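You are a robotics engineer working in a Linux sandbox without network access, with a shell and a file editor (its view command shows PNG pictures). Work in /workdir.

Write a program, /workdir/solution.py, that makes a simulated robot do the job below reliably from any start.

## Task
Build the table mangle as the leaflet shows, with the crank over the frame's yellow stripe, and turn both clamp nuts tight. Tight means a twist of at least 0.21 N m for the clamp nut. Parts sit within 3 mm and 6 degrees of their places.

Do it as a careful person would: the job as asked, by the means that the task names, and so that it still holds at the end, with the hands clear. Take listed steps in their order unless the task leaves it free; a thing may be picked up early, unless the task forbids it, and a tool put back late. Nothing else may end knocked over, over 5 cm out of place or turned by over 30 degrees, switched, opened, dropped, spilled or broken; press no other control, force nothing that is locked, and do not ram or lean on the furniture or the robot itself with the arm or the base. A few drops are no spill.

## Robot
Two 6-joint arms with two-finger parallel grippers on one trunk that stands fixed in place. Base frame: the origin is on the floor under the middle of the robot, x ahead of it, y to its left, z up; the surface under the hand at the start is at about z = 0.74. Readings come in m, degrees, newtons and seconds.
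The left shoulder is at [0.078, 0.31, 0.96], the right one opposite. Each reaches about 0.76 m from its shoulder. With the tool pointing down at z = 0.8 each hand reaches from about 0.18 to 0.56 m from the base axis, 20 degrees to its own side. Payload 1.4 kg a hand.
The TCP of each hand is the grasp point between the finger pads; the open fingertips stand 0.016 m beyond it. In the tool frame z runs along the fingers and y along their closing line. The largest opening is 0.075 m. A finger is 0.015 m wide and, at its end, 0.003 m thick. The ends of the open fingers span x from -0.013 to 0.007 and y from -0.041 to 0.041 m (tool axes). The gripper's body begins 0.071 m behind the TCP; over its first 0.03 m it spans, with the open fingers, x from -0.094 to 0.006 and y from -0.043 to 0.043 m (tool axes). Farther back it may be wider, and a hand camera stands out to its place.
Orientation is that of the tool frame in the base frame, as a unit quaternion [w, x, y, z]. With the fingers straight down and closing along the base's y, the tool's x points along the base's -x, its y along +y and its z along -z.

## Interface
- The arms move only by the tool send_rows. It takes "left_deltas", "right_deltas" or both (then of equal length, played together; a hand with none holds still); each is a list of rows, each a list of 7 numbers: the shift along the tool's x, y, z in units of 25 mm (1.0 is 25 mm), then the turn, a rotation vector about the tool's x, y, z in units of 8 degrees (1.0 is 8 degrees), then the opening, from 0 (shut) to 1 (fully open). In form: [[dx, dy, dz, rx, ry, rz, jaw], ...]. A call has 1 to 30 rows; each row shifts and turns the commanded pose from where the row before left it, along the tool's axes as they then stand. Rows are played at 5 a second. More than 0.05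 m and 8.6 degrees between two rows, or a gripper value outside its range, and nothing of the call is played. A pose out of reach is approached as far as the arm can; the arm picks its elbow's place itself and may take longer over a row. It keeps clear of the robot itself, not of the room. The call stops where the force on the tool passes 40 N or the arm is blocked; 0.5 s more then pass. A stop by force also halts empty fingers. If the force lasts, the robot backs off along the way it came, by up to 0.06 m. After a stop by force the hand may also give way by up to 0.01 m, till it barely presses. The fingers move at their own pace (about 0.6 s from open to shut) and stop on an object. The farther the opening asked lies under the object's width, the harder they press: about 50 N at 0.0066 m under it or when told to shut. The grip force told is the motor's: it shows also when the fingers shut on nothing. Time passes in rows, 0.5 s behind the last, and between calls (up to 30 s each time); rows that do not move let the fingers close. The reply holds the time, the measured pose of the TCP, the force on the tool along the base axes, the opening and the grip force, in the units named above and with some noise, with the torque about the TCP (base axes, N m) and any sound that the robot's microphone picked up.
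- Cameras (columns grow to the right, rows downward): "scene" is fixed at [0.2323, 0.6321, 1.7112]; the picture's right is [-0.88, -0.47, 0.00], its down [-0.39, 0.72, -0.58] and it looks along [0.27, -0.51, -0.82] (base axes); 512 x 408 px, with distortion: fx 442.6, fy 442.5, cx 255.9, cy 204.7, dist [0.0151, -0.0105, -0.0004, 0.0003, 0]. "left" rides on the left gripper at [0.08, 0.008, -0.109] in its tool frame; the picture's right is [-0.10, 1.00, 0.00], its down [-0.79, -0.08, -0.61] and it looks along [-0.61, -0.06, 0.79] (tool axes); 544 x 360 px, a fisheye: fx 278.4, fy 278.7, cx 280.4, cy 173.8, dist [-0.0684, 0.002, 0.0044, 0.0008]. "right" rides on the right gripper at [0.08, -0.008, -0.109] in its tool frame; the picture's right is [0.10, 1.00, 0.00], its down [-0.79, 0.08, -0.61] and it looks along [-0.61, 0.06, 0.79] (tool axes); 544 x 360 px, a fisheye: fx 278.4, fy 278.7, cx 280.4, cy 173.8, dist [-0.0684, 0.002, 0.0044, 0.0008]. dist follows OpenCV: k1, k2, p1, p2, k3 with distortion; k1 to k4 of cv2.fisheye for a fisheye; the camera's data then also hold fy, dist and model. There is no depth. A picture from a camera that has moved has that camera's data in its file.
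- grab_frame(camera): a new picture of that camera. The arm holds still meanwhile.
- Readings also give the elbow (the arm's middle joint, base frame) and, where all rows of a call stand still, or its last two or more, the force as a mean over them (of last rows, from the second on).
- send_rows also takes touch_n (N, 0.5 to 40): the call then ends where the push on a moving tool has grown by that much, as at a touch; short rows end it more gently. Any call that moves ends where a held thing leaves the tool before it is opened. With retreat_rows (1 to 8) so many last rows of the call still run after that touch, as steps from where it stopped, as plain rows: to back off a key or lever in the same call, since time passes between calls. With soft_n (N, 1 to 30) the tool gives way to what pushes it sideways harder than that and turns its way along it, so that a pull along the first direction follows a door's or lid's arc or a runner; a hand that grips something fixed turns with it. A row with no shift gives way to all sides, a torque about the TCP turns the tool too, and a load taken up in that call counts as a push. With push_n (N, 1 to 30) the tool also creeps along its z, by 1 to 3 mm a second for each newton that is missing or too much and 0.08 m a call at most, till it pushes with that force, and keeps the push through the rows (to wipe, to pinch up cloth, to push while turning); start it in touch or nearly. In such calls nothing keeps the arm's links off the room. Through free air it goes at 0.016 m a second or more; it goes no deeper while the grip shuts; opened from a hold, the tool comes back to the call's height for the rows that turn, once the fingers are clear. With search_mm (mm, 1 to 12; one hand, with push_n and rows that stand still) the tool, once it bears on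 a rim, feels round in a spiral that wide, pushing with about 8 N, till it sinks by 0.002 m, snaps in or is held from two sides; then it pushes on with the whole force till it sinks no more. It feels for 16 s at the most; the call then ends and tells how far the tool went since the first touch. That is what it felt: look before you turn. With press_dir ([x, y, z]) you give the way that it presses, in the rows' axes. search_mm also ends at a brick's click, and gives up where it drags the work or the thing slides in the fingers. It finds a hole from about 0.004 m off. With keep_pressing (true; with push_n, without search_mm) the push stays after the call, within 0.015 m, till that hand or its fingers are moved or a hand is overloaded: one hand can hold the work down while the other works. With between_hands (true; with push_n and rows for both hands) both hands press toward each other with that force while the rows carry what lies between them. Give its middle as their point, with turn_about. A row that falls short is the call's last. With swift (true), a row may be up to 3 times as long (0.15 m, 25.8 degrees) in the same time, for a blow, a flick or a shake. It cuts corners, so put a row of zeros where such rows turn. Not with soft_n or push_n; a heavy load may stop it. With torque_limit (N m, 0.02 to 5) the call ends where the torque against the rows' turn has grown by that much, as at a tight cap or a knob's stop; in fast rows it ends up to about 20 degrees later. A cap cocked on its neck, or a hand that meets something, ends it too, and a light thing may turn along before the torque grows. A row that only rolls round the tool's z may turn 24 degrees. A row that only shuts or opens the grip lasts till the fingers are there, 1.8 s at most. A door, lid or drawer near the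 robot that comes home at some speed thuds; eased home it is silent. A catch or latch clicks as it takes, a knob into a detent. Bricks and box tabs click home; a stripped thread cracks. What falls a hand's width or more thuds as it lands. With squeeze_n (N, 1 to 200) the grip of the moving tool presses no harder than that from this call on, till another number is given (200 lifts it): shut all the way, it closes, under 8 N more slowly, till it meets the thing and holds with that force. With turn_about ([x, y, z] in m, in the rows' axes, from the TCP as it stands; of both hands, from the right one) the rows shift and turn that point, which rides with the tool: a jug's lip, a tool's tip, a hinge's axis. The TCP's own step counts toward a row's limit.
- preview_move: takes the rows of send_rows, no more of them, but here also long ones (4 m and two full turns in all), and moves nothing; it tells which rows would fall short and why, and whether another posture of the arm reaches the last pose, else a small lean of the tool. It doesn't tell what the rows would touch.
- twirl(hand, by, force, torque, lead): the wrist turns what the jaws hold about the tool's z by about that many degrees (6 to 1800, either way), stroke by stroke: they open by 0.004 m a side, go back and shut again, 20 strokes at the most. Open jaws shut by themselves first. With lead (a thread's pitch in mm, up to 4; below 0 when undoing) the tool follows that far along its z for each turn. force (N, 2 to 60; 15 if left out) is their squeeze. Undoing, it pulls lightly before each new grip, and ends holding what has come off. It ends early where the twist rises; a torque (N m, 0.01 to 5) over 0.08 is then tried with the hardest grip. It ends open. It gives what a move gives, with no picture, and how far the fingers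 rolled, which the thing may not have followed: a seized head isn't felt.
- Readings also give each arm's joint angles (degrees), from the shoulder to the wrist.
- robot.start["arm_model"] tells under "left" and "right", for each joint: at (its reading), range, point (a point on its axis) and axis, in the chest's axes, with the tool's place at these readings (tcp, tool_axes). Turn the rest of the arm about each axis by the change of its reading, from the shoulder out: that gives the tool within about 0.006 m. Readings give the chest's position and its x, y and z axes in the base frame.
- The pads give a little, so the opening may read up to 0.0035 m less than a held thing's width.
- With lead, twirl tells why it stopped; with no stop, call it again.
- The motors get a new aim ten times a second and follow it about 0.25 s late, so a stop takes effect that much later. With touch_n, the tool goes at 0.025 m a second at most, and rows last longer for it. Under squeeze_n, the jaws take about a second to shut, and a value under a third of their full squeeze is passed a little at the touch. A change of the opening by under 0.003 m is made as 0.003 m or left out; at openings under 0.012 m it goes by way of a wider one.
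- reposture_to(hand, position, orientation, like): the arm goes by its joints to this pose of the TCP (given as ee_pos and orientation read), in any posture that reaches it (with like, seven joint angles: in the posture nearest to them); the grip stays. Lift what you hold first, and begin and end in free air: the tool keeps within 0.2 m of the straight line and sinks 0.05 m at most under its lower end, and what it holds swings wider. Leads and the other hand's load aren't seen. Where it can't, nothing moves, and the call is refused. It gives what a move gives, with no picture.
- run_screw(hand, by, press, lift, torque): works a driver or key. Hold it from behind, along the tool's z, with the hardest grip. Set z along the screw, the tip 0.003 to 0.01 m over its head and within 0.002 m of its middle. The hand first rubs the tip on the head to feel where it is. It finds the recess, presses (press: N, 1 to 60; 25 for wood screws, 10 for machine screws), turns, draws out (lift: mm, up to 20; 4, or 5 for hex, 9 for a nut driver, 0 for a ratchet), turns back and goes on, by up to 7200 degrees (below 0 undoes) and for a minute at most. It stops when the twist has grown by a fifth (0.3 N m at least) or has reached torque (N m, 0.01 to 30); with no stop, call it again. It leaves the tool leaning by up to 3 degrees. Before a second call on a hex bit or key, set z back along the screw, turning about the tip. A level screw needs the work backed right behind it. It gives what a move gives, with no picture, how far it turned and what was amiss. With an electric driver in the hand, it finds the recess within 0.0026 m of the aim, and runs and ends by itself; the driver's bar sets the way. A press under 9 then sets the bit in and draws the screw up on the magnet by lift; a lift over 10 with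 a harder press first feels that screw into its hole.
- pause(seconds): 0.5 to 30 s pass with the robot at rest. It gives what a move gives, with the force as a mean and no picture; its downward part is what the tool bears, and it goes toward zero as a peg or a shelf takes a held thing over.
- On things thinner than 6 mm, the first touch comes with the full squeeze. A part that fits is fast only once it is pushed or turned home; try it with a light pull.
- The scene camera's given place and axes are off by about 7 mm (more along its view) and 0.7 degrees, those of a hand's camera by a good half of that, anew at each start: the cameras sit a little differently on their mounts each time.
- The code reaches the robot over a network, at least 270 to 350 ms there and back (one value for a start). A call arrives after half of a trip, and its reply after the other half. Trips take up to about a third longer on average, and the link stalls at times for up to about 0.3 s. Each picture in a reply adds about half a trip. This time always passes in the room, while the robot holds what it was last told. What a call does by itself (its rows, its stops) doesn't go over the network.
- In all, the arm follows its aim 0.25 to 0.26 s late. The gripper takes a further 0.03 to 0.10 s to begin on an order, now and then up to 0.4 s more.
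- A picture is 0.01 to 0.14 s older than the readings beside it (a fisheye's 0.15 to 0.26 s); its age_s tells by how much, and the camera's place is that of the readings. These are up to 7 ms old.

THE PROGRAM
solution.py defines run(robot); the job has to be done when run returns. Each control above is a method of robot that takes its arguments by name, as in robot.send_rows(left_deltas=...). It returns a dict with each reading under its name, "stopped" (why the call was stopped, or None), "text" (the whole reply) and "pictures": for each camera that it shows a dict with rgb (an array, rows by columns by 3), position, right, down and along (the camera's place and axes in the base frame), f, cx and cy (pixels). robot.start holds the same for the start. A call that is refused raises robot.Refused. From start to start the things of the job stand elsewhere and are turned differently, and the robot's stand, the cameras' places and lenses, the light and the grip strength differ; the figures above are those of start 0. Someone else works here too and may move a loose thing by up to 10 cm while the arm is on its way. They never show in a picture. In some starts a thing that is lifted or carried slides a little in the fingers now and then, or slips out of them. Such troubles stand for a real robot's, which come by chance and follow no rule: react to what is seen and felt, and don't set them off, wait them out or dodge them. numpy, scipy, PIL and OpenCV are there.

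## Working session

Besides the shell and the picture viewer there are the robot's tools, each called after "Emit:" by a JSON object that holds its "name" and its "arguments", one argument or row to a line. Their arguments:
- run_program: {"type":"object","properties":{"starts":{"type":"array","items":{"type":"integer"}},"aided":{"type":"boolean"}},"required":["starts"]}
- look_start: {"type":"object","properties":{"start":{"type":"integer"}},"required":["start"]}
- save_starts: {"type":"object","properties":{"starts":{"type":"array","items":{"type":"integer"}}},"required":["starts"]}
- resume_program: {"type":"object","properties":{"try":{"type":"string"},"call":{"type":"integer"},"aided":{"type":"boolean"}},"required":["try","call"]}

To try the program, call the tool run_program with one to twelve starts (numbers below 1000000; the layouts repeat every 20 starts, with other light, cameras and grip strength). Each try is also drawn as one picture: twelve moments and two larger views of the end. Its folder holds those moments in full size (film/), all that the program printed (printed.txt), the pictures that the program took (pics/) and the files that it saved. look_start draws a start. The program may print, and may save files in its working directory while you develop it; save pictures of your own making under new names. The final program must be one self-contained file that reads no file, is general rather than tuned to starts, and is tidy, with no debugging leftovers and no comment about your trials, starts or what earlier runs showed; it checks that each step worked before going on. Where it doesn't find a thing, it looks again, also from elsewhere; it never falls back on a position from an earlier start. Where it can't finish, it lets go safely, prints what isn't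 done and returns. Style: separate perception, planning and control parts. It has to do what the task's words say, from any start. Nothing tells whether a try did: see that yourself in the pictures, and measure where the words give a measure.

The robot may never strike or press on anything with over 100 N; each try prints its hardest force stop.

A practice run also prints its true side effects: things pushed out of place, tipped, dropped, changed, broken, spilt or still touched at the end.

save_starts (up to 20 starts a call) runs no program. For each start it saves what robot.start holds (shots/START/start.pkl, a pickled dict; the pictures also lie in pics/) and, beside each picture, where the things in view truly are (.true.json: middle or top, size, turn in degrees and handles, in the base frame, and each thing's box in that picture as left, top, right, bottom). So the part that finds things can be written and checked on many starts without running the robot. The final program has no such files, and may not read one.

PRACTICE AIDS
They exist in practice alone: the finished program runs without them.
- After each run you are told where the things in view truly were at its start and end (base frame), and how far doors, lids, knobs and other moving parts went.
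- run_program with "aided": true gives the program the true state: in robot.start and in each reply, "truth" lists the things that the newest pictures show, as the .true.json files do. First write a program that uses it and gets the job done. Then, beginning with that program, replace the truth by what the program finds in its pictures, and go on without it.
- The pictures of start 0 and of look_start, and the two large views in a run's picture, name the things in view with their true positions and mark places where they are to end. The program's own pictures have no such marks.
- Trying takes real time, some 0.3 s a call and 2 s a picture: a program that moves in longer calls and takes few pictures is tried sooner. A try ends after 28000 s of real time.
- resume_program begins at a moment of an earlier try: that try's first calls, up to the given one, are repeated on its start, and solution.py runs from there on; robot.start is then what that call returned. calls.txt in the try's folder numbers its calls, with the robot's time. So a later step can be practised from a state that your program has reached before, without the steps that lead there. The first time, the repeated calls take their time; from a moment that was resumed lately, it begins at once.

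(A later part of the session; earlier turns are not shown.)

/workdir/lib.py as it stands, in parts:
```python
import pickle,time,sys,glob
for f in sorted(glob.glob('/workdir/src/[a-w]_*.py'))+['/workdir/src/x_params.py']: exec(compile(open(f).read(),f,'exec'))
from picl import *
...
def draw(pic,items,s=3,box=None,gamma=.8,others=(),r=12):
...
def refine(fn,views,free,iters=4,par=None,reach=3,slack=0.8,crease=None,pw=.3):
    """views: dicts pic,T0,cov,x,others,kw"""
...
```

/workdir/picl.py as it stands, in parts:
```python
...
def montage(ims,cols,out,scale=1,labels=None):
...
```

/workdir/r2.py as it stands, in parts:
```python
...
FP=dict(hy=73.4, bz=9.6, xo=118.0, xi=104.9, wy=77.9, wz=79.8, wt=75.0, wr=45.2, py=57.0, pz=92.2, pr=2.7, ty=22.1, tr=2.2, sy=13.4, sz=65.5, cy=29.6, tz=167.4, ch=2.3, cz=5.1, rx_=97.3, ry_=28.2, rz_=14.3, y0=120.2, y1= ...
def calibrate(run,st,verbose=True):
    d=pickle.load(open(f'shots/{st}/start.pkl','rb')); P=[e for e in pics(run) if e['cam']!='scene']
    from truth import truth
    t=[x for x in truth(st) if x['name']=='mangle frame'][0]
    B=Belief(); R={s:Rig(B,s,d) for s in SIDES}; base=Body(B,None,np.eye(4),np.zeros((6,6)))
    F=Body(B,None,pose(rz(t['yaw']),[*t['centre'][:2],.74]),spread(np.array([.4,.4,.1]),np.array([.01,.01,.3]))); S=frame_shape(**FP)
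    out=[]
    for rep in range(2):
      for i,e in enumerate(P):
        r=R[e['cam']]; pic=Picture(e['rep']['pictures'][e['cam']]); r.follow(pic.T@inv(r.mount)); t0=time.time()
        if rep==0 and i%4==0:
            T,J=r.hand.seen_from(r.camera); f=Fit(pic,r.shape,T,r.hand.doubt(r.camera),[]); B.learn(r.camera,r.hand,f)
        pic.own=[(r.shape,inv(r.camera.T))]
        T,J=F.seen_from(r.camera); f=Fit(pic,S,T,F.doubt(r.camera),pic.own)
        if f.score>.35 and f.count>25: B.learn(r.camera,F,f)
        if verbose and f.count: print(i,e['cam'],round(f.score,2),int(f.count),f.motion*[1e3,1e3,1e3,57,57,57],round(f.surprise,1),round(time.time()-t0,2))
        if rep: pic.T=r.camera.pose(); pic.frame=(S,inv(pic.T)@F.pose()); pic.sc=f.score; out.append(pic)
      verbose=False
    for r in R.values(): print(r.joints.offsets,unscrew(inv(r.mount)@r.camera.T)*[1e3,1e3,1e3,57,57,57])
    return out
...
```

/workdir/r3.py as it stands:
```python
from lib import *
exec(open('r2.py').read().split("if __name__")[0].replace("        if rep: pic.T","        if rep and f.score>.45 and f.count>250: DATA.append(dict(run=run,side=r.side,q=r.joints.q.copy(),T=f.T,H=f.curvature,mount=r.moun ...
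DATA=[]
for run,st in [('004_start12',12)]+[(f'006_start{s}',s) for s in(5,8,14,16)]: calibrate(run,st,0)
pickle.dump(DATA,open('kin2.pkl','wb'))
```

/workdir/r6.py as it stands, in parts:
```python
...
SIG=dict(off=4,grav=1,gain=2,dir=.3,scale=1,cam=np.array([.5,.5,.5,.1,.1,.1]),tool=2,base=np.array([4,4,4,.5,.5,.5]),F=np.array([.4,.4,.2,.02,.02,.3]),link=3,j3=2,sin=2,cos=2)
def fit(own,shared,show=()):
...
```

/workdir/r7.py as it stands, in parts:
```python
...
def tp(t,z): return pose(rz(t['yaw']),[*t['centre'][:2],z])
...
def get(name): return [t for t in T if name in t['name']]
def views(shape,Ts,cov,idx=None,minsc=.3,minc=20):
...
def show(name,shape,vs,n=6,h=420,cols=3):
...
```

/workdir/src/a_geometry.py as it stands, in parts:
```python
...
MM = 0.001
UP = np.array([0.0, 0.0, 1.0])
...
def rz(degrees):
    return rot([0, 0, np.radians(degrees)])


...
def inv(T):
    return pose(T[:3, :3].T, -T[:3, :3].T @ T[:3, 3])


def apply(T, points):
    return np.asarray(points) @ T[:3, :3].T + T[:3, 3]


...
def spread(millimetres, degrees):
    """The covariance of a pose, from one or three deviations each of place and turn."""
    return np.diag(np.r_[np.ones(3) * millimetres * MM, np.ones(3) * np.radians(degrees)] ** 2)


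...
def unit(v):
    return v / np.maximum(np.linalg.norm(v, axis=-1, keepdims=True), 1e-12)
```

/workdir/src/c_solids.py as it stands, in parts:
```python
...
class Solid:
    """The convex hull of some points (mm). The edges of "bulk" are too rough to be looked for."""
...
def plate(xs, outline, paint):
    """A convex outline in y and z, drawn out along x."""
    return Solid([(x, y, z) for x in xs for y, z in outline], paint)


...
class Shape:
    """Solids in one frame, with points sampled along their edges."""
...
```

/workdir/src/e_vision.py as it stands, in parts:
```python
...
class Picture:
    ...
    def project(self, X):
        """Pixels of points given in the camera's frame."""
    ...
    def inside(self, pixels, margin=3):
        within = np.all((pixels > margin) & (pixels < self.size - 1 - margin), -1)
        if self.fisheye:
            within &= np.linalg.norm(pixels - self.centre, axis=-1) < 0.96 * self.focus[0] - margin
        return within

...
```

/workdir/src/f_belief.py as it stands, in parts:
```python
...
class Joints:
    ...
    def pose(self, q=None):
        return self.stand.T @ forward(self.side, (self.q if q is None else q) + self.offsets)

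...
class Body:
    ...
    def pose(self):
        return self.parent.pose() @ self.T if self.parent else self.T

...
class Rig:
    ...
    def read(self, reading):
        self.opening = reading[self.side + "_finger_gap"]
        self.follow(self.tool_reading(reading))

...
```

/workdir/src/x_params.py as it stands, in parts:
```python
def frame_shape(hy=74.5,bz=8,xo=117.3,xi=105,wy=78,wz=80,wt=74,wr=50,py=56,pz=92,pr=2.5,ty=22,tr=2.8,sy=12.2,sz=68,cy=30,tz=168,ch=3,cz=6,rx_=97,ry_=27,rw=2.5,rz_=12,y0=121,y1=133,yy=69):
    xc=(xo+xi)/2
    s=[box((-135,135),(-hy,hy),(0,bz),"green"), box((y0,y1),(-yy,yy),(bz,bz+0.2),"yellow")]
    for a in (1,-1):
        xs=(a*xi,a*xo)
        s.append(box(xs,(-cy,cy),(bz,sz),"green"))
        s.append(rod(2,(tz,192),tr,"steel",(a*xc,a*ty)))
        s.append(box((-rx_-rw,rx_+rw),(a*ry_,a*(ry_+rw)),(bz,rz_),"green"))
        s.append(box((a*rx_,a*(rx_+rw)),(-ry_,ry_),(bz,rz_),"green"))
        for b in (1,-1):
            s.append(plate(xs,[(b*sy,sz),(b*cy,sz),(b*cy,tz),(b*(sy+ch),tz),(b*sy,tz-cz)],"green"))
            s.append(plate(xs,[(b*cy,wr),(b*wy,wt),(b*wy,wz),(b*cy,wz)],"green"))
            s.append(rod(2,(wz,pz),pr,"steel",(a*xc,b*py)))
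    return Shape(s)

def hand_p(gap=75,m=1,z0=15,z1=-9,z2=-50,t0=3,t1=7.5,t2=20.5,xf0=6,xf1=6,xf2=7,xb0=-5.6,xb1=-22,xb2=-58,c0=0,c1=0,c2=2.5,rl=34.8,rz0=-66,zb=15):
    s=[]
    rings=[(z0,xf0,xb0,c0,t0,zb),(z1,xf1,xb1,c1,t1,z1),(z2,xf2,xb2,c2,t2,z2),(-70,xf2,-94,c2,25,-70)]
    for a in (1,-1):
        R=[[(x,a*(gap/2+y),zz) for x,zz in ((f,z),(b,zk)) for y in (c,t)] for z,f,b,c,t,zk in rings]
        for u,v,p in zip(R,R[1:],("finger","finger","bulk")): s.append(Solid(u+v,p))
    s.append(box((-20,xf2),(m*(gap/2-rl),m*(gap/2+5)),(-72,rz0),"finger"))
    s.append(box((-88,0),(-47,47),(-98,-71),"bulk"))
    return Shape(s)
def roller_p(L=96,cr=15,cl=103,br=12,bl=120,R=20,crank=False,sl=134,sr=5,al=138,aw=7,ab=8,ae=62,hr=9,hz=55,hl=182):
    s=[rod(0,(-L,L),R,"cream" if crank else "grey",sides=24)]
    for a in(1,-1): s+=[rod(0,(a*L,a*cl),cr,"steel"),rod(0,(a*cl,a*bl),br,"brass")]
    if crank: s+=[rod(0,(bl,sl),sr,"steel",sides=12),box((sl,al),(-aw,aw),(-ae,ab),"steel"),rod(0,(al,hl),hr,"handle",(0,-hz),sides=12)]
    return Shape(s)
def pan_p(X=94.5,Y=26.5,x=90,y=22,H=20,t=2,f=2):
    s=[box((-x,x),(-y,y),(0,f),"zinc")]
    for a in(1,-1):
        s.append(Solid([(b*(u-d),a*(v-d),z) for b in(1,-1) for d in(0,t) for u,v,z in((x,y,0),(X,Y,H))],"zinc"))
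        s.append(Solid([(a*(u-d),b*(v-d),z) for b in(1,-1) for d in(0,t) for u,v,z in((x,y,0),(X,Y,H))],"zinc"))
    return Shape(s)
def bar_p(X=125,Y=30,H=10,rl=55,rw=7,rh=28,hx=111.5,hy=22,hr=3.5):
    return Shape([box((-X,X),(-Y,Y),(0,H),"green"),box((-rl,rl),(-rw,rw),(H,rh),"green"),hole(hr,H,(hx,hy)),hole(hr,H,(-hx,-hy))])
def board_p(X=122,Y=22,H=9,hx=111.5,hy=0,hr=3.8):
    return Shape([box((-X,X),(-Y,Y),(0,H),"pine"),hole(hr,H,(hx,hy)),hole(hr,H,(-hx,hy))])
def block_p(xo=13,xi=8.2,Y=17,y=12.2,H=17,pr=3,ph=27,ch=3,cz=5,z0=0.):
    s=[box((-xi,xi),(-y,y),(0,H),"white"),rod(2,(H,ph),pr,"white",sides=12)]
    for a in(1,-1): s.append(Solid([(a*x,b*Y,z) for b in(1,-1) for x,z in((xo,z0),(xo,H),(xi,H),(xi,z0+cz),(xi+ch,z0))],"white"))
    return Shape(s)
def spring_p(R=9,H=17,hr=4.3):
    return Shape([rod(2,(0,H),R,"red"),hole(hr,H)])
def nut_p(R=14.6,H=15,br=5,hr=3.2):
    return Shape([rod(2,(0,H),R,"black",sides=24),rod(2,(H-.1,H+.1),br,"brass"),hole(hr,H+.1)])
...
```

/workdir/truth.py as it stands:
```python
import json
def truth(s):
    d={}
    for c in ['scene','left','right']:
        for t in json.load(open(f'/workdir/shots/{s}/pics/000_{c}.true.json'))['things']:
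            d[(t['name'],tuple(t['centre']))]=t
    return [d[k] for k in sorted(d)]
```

View /workdir/v/block.png

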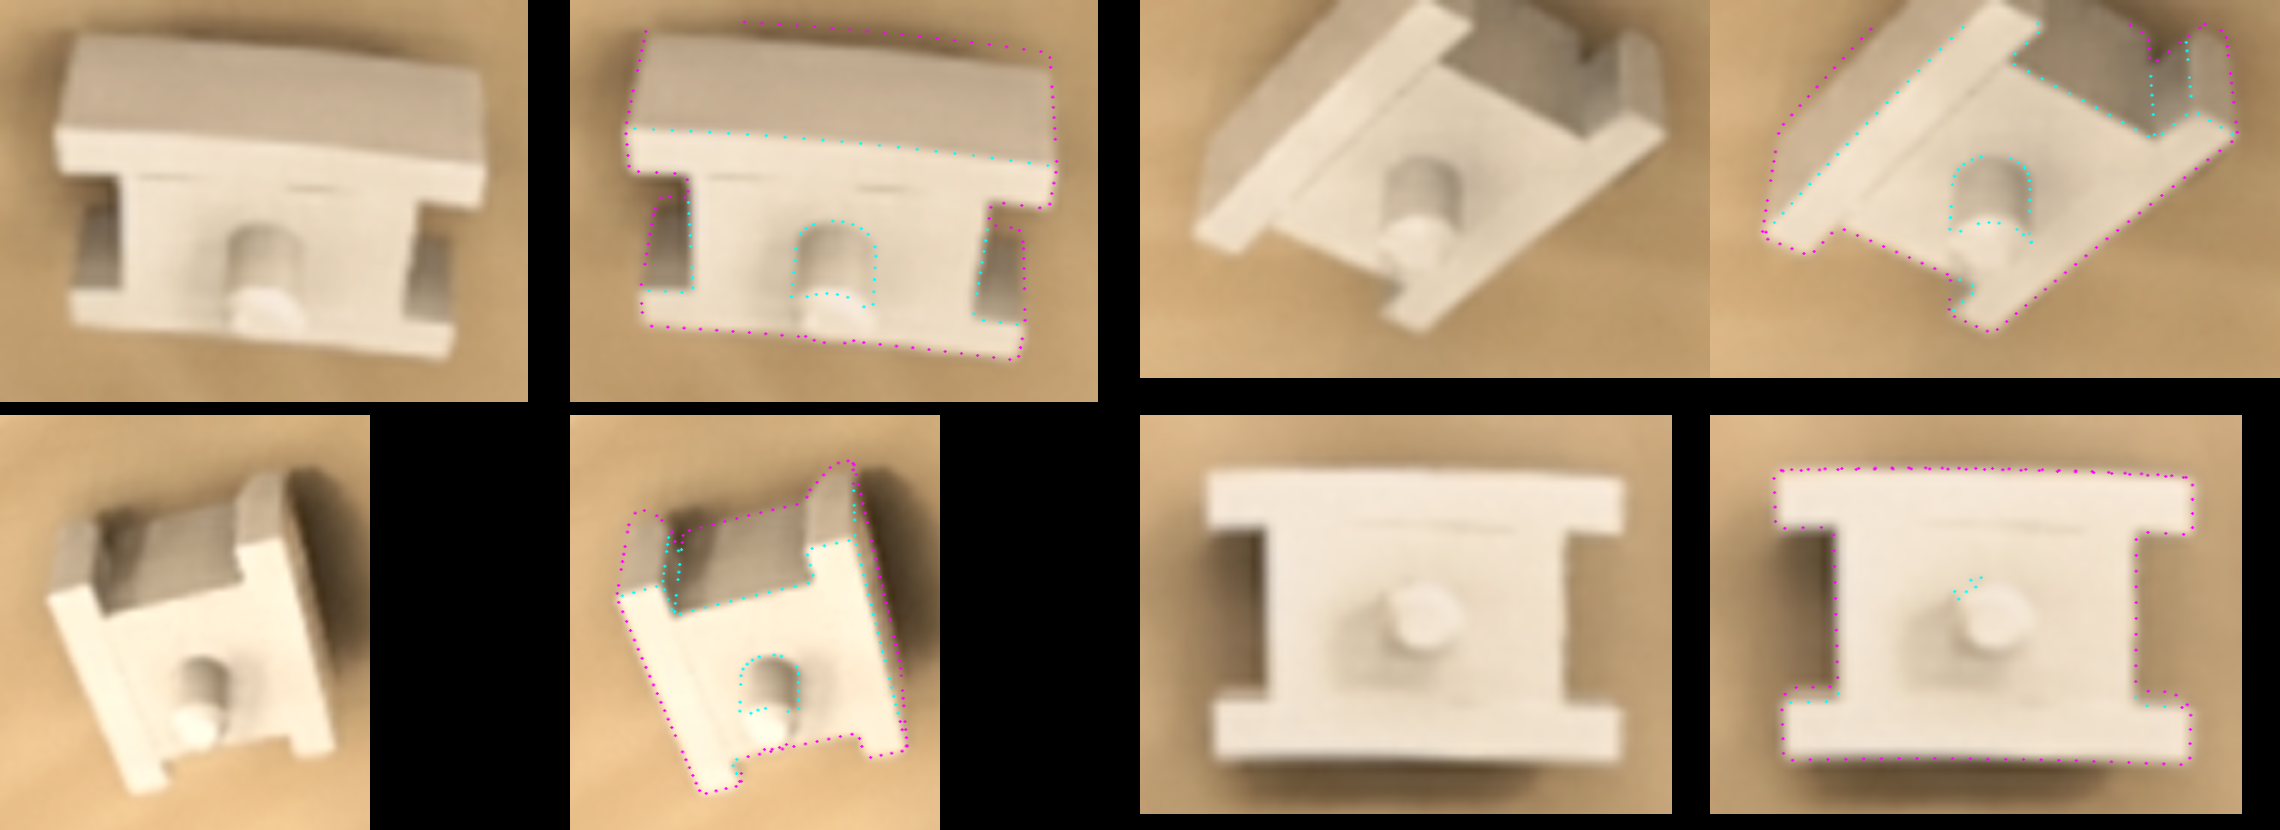

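```bash
cd /workdir; python - <<'E'
s=open('src/x_params.py').read()
a=s.index("def block_p"); b=s.index("def spring_p")
s=s[:a]+'''def block_p(xo=13.1,xi=7.9,Y=17.2,y=12.5,H=17,pr=3.4,ph=25,ch=3,cz=5,z0=2.,yb=10.5,zb=4,pt=2):
    s=[plate((-xi,xi),[(a*u,z) for a in(1,-1) for u,z in((yb,0),(y,zb),(y,H))],"white"),Solid(np.vstack([rod(2,(H,ph),pr,"white",sides=12).points,rod(2,(ph,27),pt,"white",sides=12).points])/MM,"white")]
    for a in(1,-1): s.append(Solid([(a*x,b*Y,z) for b in(1,-1) for x,z in((xo,z0),(xo,H),(xi,H),(xi,z0+cz),(xi+ch,z0))],"white"))
    return Shape(s)
'''+s[b:]
open('src/x_params.py','w').write(s)
E
cat > r8.py <<'E'
exec(open('r7.py').read())
cov=spread(np.array([3,3,1.5]),np.array([.4,.4,3]))
vs=views(block_p(),[tp(t,.74) for t in get('block')],cov); vs=sorted([v for v in vs if v['d']<.26],key=lambda v:v['d'])
P=refine(block_p,vs,['xo','xi','Y','y','H','pr','ph','z0','yb','zb','ch','cz'],8)
show('block',block_p(**P),vs,4,h=300,cols=2)
cov=spread(np.array([3,3,1.5]),np.array([.4,.4,.01]))
vs=views(spring_p(),[tp(t,.74) for t in get('spring')],cov); vs=sorted([v for v in vs if v['d']<.26],key=lambda v:v['d']); print([(v['i'],round(float(v['sc']),2)) for v in vs])
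P=refine(spring_p,vs,['R','hr'],5); show('spring',spring_p(**P),vs,2,h=300,cols=2)
vs=views(nut_p(),[tp(t,.74) for t in get('nut')],cov); vs=sorted([v for v in vs if v['d']<.26],key=lambda v:v['d']); print([(v['i'],round(float(v['sc']),2)) for v in vs])
P=refine(nut_p,vs,['R','br','hr'],5); show('nut',nut_p(**P),vs,2,h=300,cols=2)
montage([cv2.imread(f'v/{n}.png')[...,::-1] for n in('spring','nut')],1,'v/a.png')
E
python r8.py
```

```text
0.725 xo=13.1,xi=7.8,Y=17.2,y=12.5,H=16.9,pr=3.3,ph=25.3,z0=3.6,yb=11.7,zb=1.8,ch=1.8,cz=3.4
[(11, 0.71), (13, 0.7), (9, 0.66), (12, 0.69), (12, 0.66)]
0.68 R=9.0,hr=4.6
[(14, 0.4), (11, 0.35), (9, 0.45), (10, 0.44), (12, 0.37)]
0.526 R=13.9,br=4.6,hr=1.8
```

View /workdir/v/a.png

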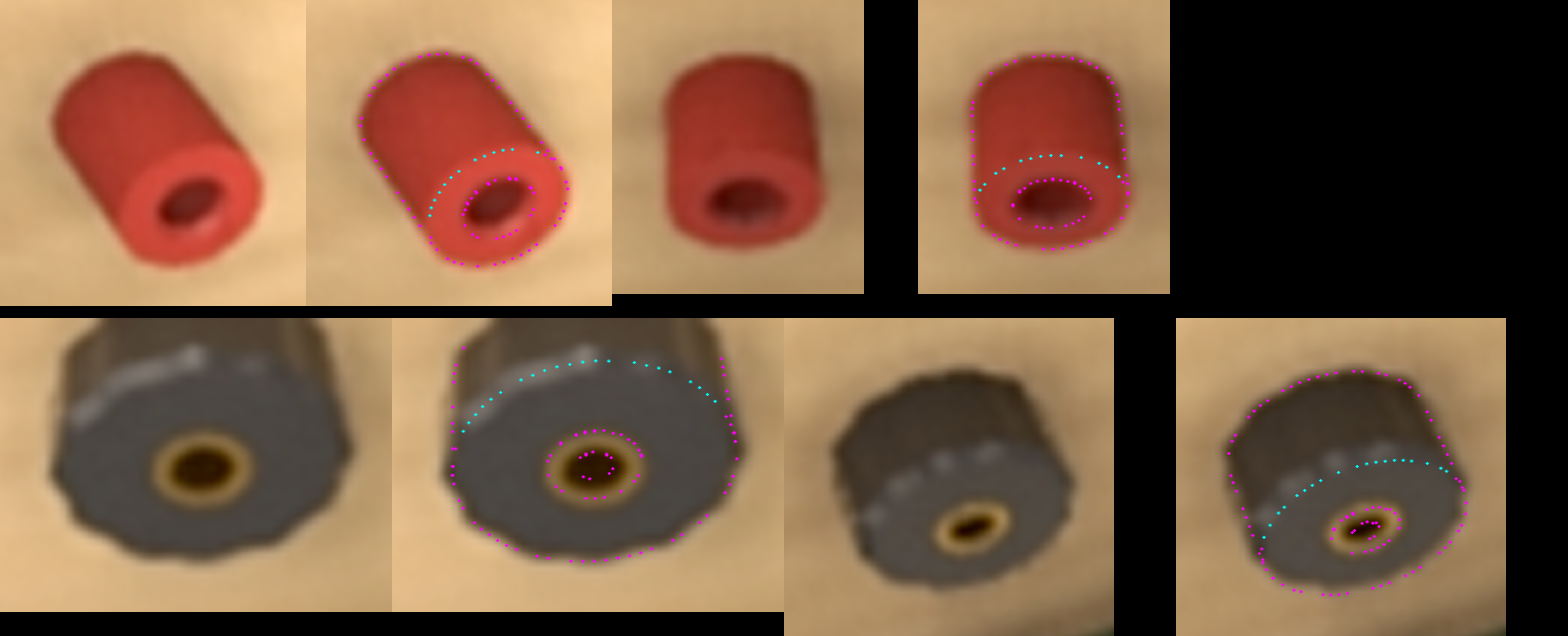

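```bash
cd /workdir; cat > r9.py <<'E'
exec(open('r7.py').read())
def pr(vs): print([(v['i'],round(float(v['sc']),2),int(v['n'])) for v in vs])
cov=spread(np.array([3,3,1.5]),np.array([1,.4,1.5]))
vs=views(bar_p(),[tp(t,.754) for t in get('bar')],cov,minc=100); pr(vs)
P=refine(bar_p,vs,['Y','H','rl','rw','rh','hx','hy','hr'],8,reach=5,slack=1.5); show('bar',bar_p(**P),[v for v in vs if v['i'] in(15,16)],2,h=600,cols=1)
vs=views(board_p(),[tp(t,.754) for t in get('feed')],cov,minc=60,minsc=.2); pr(vs)
P=refine(board_p,vs,['Y','H','hx','hy','hr'],6); show('board',board_p(**P),[v for v in vs if v['i'] in(18,19)],2,h=600,cols=1)
montage([cv2.imread(f'v/{n}.png')[...,::-1] for n in('bar','board')],2,'v/a.png',scale=.6)
E
python r9.py
```

```text
[(2, 0.39, 166), (13, 0.43, 112), (14, 0.52, 114), (15, 0.47, 278), (16, 0.46, 235), (17, 0.7, 208), (18, 0.73, 171), (21, 0.44, 164), (23, 0.43, 100)]
0.751 Y=29.9,H=6.8,rl=59.3,rw=6.5,rh=26.2,hx=110.2,hy=22.1,hr=3.0
[(2, 0.52, 69), (2, 0.69, 109), (6, 0.61, 71), (13, 0.56, 121), (13, 0.68, 131), (15, 0.68, 180), (15, 0.75, 230), (16, 0.68, 168), (16, 0.9, 201), (17, 0.49, 226), (17, 0.69, 230), (18, 0.5, 223), (18, 0.74, 275), (19, 0.58, 292), (19, 0.77, 318), (21, 0.44, 86), (23, 0.54, 70), (24, 0.53, 71), (24, 0.54, 76)]
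0.665 Y=22.0,H=8.4,hx=110.1,hy=-0.2,hr=3.1
```

View /workdir/v/a.png

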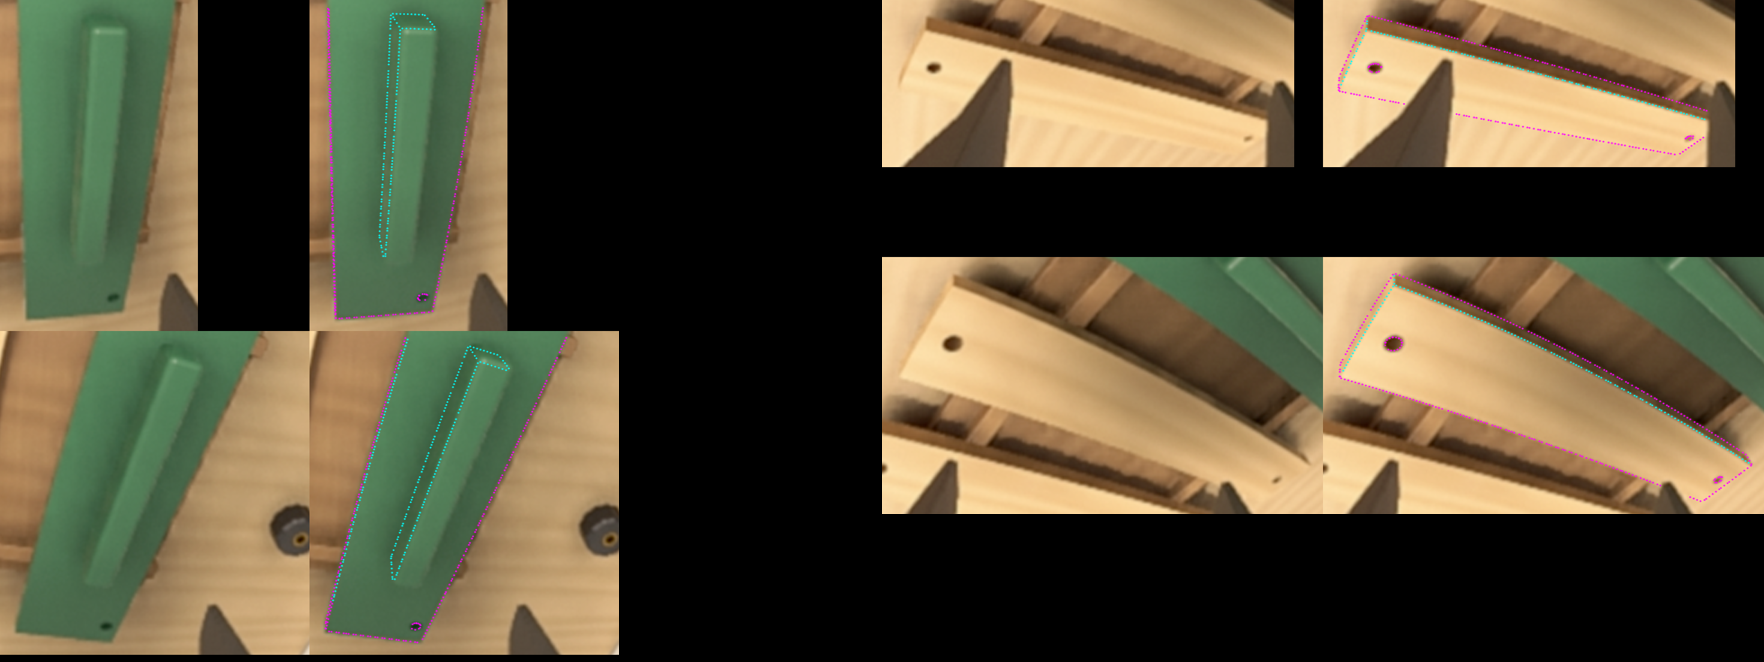

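```bash
cd /workdir; python - <<'E'
s=open('src/x_params.py').read()
a=s.index("def frame_shape"); b=s.index("def hand_p")
s=s[:a]+'''def frame_shape(hx=135,hy=73.4,bz=9.6,xc=110,ht=6.5,wy=77.9,wz=79.8,wt=75,wr=45.2,py=57,pz=92.2,pr=2.7,ty=22.1,tr=2.2,th=192,sy=13.4,sz=65.5,cy=29.6,tz=167.4,ch=2.3,cz=5.1,rx_=97.3,ry_=28.2,rw=2.5,rz_=14.3,y0=120.2,y1=133.4,yy=69.4):
    xi,xo=xc-ht,xc+ht
    s=[box((-hx,hx),(-hy,hy),(0,bz),"green"), box((y0,y1),(-yy,yy),(bz,bz+0.2),"yellow")]
    for a in (1,-1):
        xs=(a*xi,a*xo)
        s.append(box(xs,(-cy,cy),(bz,sz),"green"))
        s.append(rod(2,(tz,th),tr,"steel",(a*xc,a*ty)))
        s.append(box((-rx_-rw,rx_+rw),(a*ry_,a*(ry_+rw)),(bz,rz_),"green"))
        s.append(box((a*rx_,a*(rx_+rw)),(-ry_,ry_),(bz,rz_),"green"))
        for b in (1,-1):
            s.append(plate(xs,[(b*sy,sz),(b*cy,sz),(b*cy,tz),(b*(sy+ch),tz),(b*sy,tz-cz)],"green"))
            s.append(plate(xs,[(b*cy,wr),(b*wy,wt),(b*wy,wz),(b*cy,wz)],"green"))
            s.append(rod(2,(wz,pz),pr,"steel",(a*xc,b*py)))
    return Shape(s)

'''+s[b:]
open('src/x_params.py','w').write(s)
s=open('r2.py').read(); a=s.index("FP="); b=s.index("def calib"); open('r2.py','w').write(s[:a]+"FP=dict(xc=111.4)\n"+s[b:])
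E
cat > r10.py <<'E'
exec(open('r2.py').read().split("if __name__")[0])
vs=[]
for run,st in [('004_start12',12)]+[(f'006_start{s}',s) for s in(5,8,14,16)]:
    V=calibrate(run,st,0)
    for pic in V[::2]:
        if pic.sc>.5:
            pic.slope_maps={}; pic.tone=None
            vs.append(dict(pic=pic,T0=pic.frame[1],cov=spread(5,1),others=pic.own,run=run))
print(len(vs))
free=[k for k in inspect.signature(frame_shape).parameters if k not in('xc','rw')]
P=refine(frame_shape,vs,free,6,par=dict(xc=110,hx=133.5,th=189.5,tz=165.3,wy=77,hy=72.5,py=56.3,y0=118.7,y1=131.7,wz=78.8,pz=91,cy=29.2))
pickle.dump(P,open('FP.pkl','wb'))
S=frame_shape(**P)
# closest views of stud and pin
ims=[]
for X,half in (((110,P['ty'],178),22),((-110,-P['ty'],178),22),((110,P['py'],86),16),((-110,P['py'],86),16)):
    c=[]
    for v in vs:
        x=apply(v['T'],np.array(X)*MM); px=v['pic'].project(x)
        if v['pic'].inside(px,45) and px[1]<200 and abs(v['T'][:3,2]@unit(x))<.8: c.append((np.linalg.norm(x),px,v))
    c.sort(key=lambda c:c[0])
    for d,px,v in c[:2]:
        b=np.r_[px-30,px+30]; ims+=[draw(v['pic'],it,6,b,r=16) for it in([],[(S,v['T'])])]; print(round(d,2),end=' ')
montage(ims,4,'v/a.png')
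E
python r10.py
```

```text
[ 0.97  0.24  0.96  0.32 -3.    2.  ] [ 3.36 -1.2  -5.77 -0.09  0.06  0.06]
[ 0.34  0.31 -0.11 -4.46 -0.98  0.85] [-0.85 -1.12  6.33 -0.01  0.4   0.13]
[ 0.69  0.5   0.93  2.13 -2.92  3.36] [ 1.52  4.8   5.76 -0.05  0.05 -0.25]
[ 0.07 -0.15  0.59  2.44 -0.69  0.33] [-3.12  1.1  -1.1  -0.2   0.13  0.42]
[ 0.19  0.78 -0.06 -3.59 -2.32 -1.04] [-0.28  2.27 -0.96  0.34  0.37 -0.18]
[-0.37  0.69  0.92 -2.05  1.36 -0.92] [ 3.61 -0.32 -1.49 -0.17  0.15  0.29]
[-0.9   0.27  0.19  6.25  1.42  1.93] [ 1.47  5.74 -2.35  0.1   0.21  0.21]
[-0.17  0.58  0.26 -0.77  0.67 -5.09] [-1.78  4.4   5.19  0.04  0.47 -0.  ]
[-0.19  0.39  0.69 -1.96  1.24  0.1 ] [-1.5  -5.53  6.81 -0.18  0.24  0.21]
[ 0.34  0.39  0.95  3.42 -1.21  2.68] [ 1.52  0.46 -4.89 -0.34  0.16  0.08]
94
0.631 hx=133.2,hy=72.4,bz=9.6,ht=6.5,wy=77.0,wz=78.7,wt=74.1,wr=44.5,py=56.5,pz=90.9,pr=2.7,ty=21.9,tr=2.3,th=188.6,sy=13.3,sz=64.6,cy=29.2,tz=165.2,ch=2.2,cz=4.9,rx_=96.0,ry_=27.8,rz_=14.2,y0=118.6,y1=132.9,yy=68.6
0.21 0.21 0.21 0.21 0.19 0.24 0.25 0.29 
```

View /workdir/v/a.png

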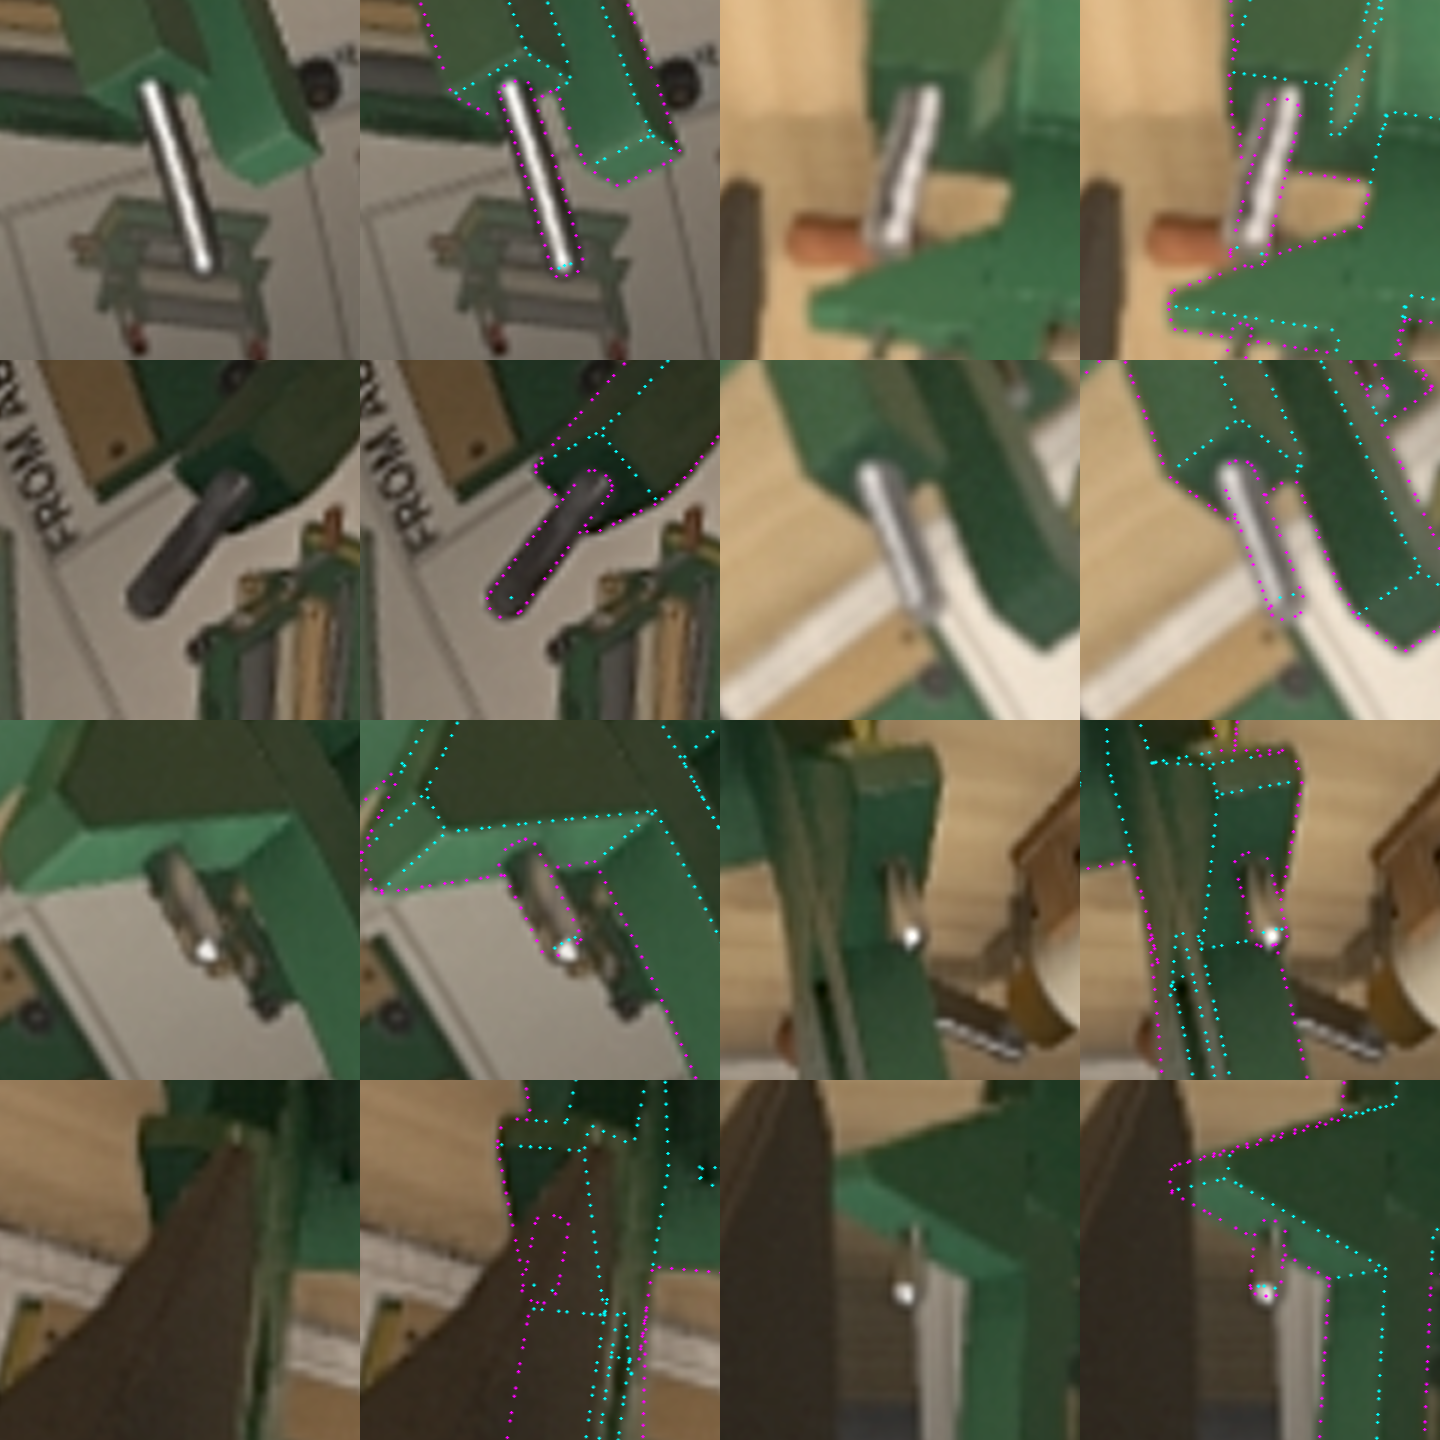

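```bash
cd /workdir; cat > r11.py <<'E'
exec(open('r2.py').read().split("if __name__")[0])
from truth import truth
import io,contextlib
S=frame_shape(**FP); shapes=dict(spring=spring_p(),block=block_p(H=16.9,z0=3.6,yb=11.7,zb=1.8,ch=1.8,cz=3.4),nut=nut_p(R=14.2,hr=2.9,br=4.8))
rows=[]
for run,st in [('004_start12',12)]+[(f'006_start{s}',s) for s in(5,8,14,16)]:
    with contextlib.redirect_stdout(io.StringIO()): V=calibrate(run,st,0)
    T=truth(st); tf=[t for t in T if 'frame' in t['name']][0]; F=pose(rz(tf['yaw']),[*tf['centre'][:2],.74]); res={}
    for pic in V:
        f=Fit(pic,S,pic.frame[1],spread(1,.3),pic.own)
        if f.score<.5 or f.count<450: continue
        for t in T:
            k=t['name'].split()[-1]
            if k not in shapes: continue
            P=inv(F)@pose(rz(t['yaw']),[*t['centre'][:2],.74]); Tc=f.T@P
            if not pic.inside(pic.project(Tc[:3,3]),30) or np.linalg.norm(Tc[:3,3])>.45: continue
            g=Fit(pic,shapes[k],Tc,spread(np.array([3,3,.01]),np.array([.01,.01,1 if k=='block' else .01])),pic.own+[(S,f.T)])
            if g.score>.5 and g.count>20:
                p=(inv(f.T)@g.T)[:2,3]; res.setdefault((k,round(P[0,3]*1e3),round(P[1,3]*1e3)),[]).append((np.linalg.norm(p)-np.linalg.norm(P[:2,3]))*1e3)
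    for k,v in res.items():
        if len(v)>2: r=np.hypot(*k[1:]); rows.append((r,np.median(v))); print(st,k,len(v),round(np.median(v),1),round(np.std(v),1),f'{np.median(v)/r*100:.2f}%')
r=np.array(rows); print(r[:,0]@r[:,1]/(r[:,0]@r[:,0])*100)
E
python r11.py
```

```text
12 ('block', 56, -221) 3 2.2 0.2 0.97%
12 ('block', 63, -122) 9 2.8 1.0 2.04%
12 ('spring', -66, -172) 4 3.8 0.9 2.05%
5 ('block', -4, -147) 7 2.6 0.5 1.75%
5 ('spring', -231, -216) 5 3.5 0.3 1.12%
5 ('spring', 68, -138) 21 2.9 1.0 1.89%
5 ('block', -129, -201) 4 3.3 0.5 1.37%
8 ('block', 154, 138) 10 2.4 0.4 1.18%
8 ('spring', 37, 158) 11 3.2 1.0 1.95%
8 ('spring', -80, 294) 3 2.1 0.6 0.69%
14 ('block', -82, -171) 9 2.7 0.3 1.42%
14 ('nut', 21, -239) 4 2.2 0.5 0.93%
14 ('spring', 38, -187) 10 2.5 0.8 1.31%
14 ('spring', 118, -157) 8 2.0 1.1 1.02%
14 ('nut', 5, -128) 5 2.5 0.5 1.97%
16 ('nut', -128, -157) 9 1.9 0.4 0.96%
16 ('block', -12, -168) 13 2.4 0.5 1.43%
16 ('spring', -190, -200) 6 2.6 0.3 0.94%
16 ('spring', 100, -117) 22 1.7 0.7 1.11%
16 ('block', 79, -212) 7 2.6 0.4 1.15%
1.2084249999723196
```

```bash
cd /workdir; python - <<'E'
s=open('r11.py').read()
s=s.replace("p=(inv(f.T)@g.T)[:2,3];","RAYS.append((st,k,inv(f.T)[:3,3],apply(inv(f.T)@g.T,[0,0,.009]),P[:3,3]+[0,0,.009])); p=(inv(f.T)@g.T)[:2,3];").replace("rows=[]","rows=[];RAYS=[]").replace("; print(st,k,len(v)","#")
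exec(s); pickle.dump(RAYS,open('rays.pkl','wb'))
sts=sorted({r[0] for r in RAYS}); parts=sorted({(r[0],*np.round(r[4],3)) for r in RAYS}); n=2+3*len(sts)+2*len(parts); A=[];y=[]
for st,k,c,p,P in RAYS:
    d=unit(p-c); Pm=np.eye(3)-np.outer(d,d); J=np.zeros((3,n)); J[:,0]=P*10; J[2,1]=1; i=2+3*sts.index(st); J[0,i]=.3;J[1,i+1]=.3;J[:,i+2]=np.cross(UP,P)*5.2
    j=2+3*len(sts)+2*parts.index((st,*np.round(P,3))); J[0,j]=J[1,j+1]=.3
    A.append(Pm@J/.6); y.append(Pm@(p-P)*1e3/.6)
A=np.vstack(A);y=np.concatenate(y); H=A.T@A+np.diag([.01,.01]+[1]*(n-2)); x=np.linalg.solve(H,A.T@y); print('scale% dz',x[:2],np.sqrt(np.diag(np.linalg.inv(H)))[:2],np.std(y-A@x)*.6)
E
```

```text
1.2084249999723196
scale% dz [ 1.28 -2.01] [0.06 0.09] 0.3186456170938916
```

```bash
cd /workdir; python - <<'E'
s=open('src/x_params.py').read()
a=s.index("def frame_shape"); b=s.index("    xi,xo=xc-ht")
s=s[:a]+"def frame_shape(hx=133.2,hy=72.4,bz=11.6,xc=110,ht=6.5,wy=77,wz=80.7,wt=76.1,wr=46.5,py=56.5,pz=93,pr=2.6,ty=22,tr=2.5,th=191,sy=13.3,sz=66.6,cy=29.2,tz=167.2,ch=2.2,cz=4.9,rx_=96,ry_=27.8,rw=2.5,rz_=16.2,y0=118.6,y1=132.9,yy=68.6):\n"+s[b:]
s=s.replace('(-hy,hy),(0,bz),"green")','(-hy,hy),(2,bz),"green")')
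s=s.replace("H=17,pr=3.4,ph=25,ch=3,cz=5,z0=2.,yb=10.5,zb=4,pt=2","H=17,pr=3.3,ph=25.3,ch=1.8,cz=3.4,z0=3.6,yb=11.7,zb=1.8,pt=2")
open('src/x_params.py','w').write(s)
s=open('r2.py').read().replace("FP=dict(xc=111.4)","FP={}"); open('r2.py','w').write(s)
E
python r2.py | tail -2; python r3.py >/dev/null; python - <<'E'
exec(open('/workdir/r6.py').read().split("fit(['off','cam'],[])")[0])
SIG['base']=np.array([10,10,10,.5,.5,.01]); fit(['off','cam','base'],['scale','grav'],show=('base',))
E
cat > r12.py <<'E'
exec(open('r7.py').read())
def pr(vs): print([(v['i'],round(float(v['sc']),2),int(v['n'])) for v in vs])
t=get('pressure')[0]
vs=views(roller_p(),[tp(t,.766)],spread(np.array([3,3,1.5]),np.array([.01,.4,1.5])),minc=100); pr(vs)
P=refine(roller_p,vs,['L','cr','cl','br','bl','R'],6,reach=4,slack=1.2); show('a1',roller_p(**P),[v for v in vs if v['i'] in(25,27)],2,h=500,cols=1)
t=get('pan')[0]
vs=views(pan_p(),[tp(t,.74)],spread(np.array([3,3,1.5]),np.array([.4,.4,1.5])),minc=100); pr(vs)
P=refine(pan_p,vs,['X','Y','x','y','t','H'],8,reach=5,slack=1.5); show('a2',pan_p(**P),[v for v in vs if v['i'] in(30,31,32)],2,h=500,cols=1)
montage([cv2.imread(f'v/{n}.png')[...,::-1] for n in('a1','a2')],2,'v/a.png',scale=.8)
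E
python r12.py
```

```text
[ 1.06  0.36  0.75  0.81 -3.15  1.94] [ 3.37 -1.28 -5.75 -0.14  0.05  0.06]
[ 0.3   0.21 -0.09 -4.19 -0.93  0.89] [-0.87 -1.08  6.38  0.01  0.42  0.13]
['off', 'cam', 'base'] ['scale', 'grav'] [0.73 0.76 0.61 0.12 0.11 0.15] nll 1473
     ('base', '004_start12', 'right') [-16.8   -0.74  -1.77   0.42  -0.54   0.  ]
     ('scale',) [-0.42]
     ('grav',) [0.   0.04 0.01 0.26 0.49 0.55]
     ('base', '006_start14', 'left') [26.16  2.43 -9.95 -0.16 -0.45 -0.  ]
     ('base', '006_start14', 'right') [-2.31 -6.05 -3.75  0.07 -1.17 -0.  ]
     ('base', '006_start16', 'left') [-5.35 -2.   -2.67 -0.1  -0.91 -0.  ]
     ('base', '006_start16', 'right') [15.92  3.77 -3.97  0.07 -0.77  0.  ]
     ('base', '006_start5', 'left') [12.74  3.76 -4.53  0.07 -1.1   0.  ]
     ('base', '006_start5', 'right') [10.45  0.08 -6.26 -0.04 -0.72  0.  ]
     ('base', '006_start8', 'left') [-14.88   5.53  -3.71   0.21  -1.25   0.  ]
     ('base', '006_start8', 'right') [-5.12  0.07  0.39 -0.08 -1.31 -0.  ]
[(8, 0.42, 124), (12, 0.39, 162), (21, 0.58, 119), (25, 0.56, 203), (26, 0.3, 188), (27, 0.31, 216), (28, 0.41, 250), (30, 0.35, 196), (31, 0.35, 187)]
0.52 L=94.7,cr=14.2,cl=102.8,br=11.7,bl=120.4,R=20.2
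[(3, 0.37, 126), (4, 0.43, 105), (5, 0.35, 101), (7, 0.44, 118), (8, 0.34, 102), (25, 0.54, 221), (31, 0.36, 388), (32, 0.44, 252)]
0.513 X=94.0,Y=26.7,x=91.9,y=24.3,t=2.6,H=19.4
```

View /workdir/v/a.png

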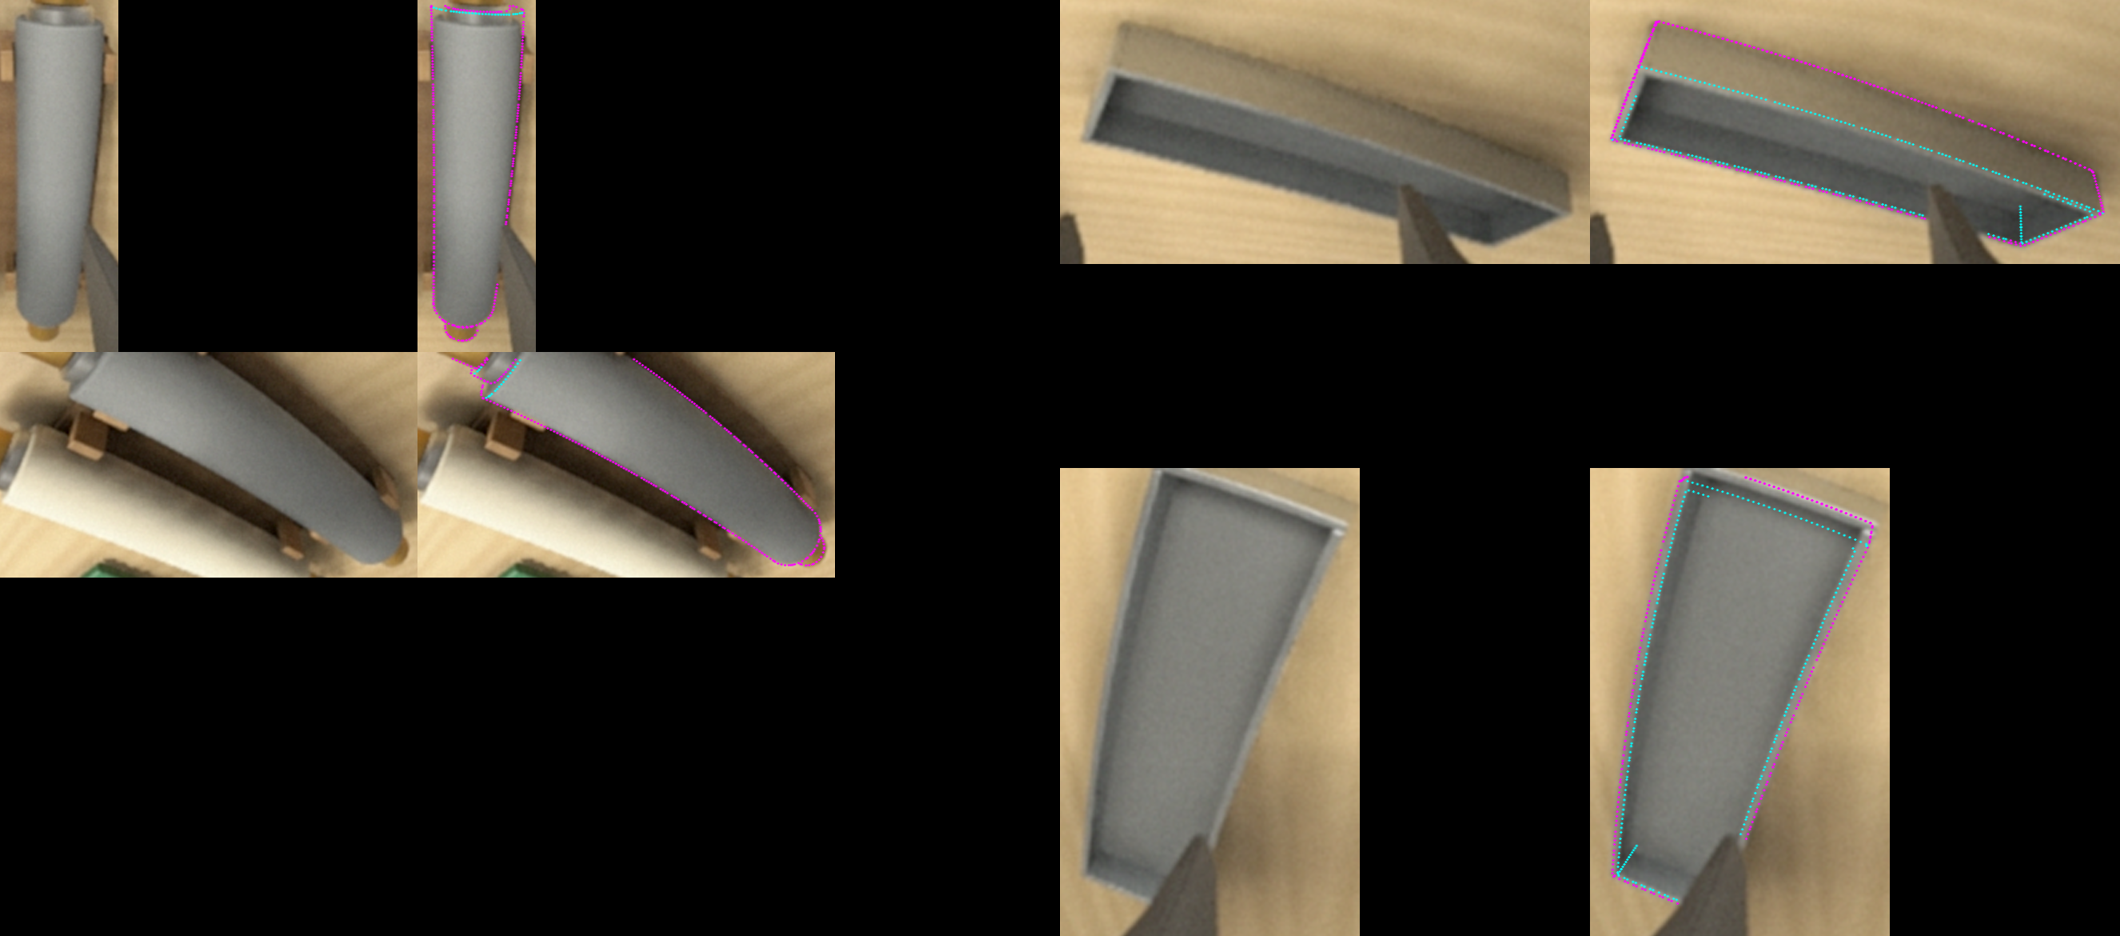

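```bash
cd /workdir; cat > r13.py <<'E'
exec(open('r7.py').read())
ims=[draw(V[i],[],2,gamma=.9) for i in (25,26,28,29)]
montage(ims,2,'v/a.png',scale=.85)
E
python r13.py
```

```text
(no output)
```

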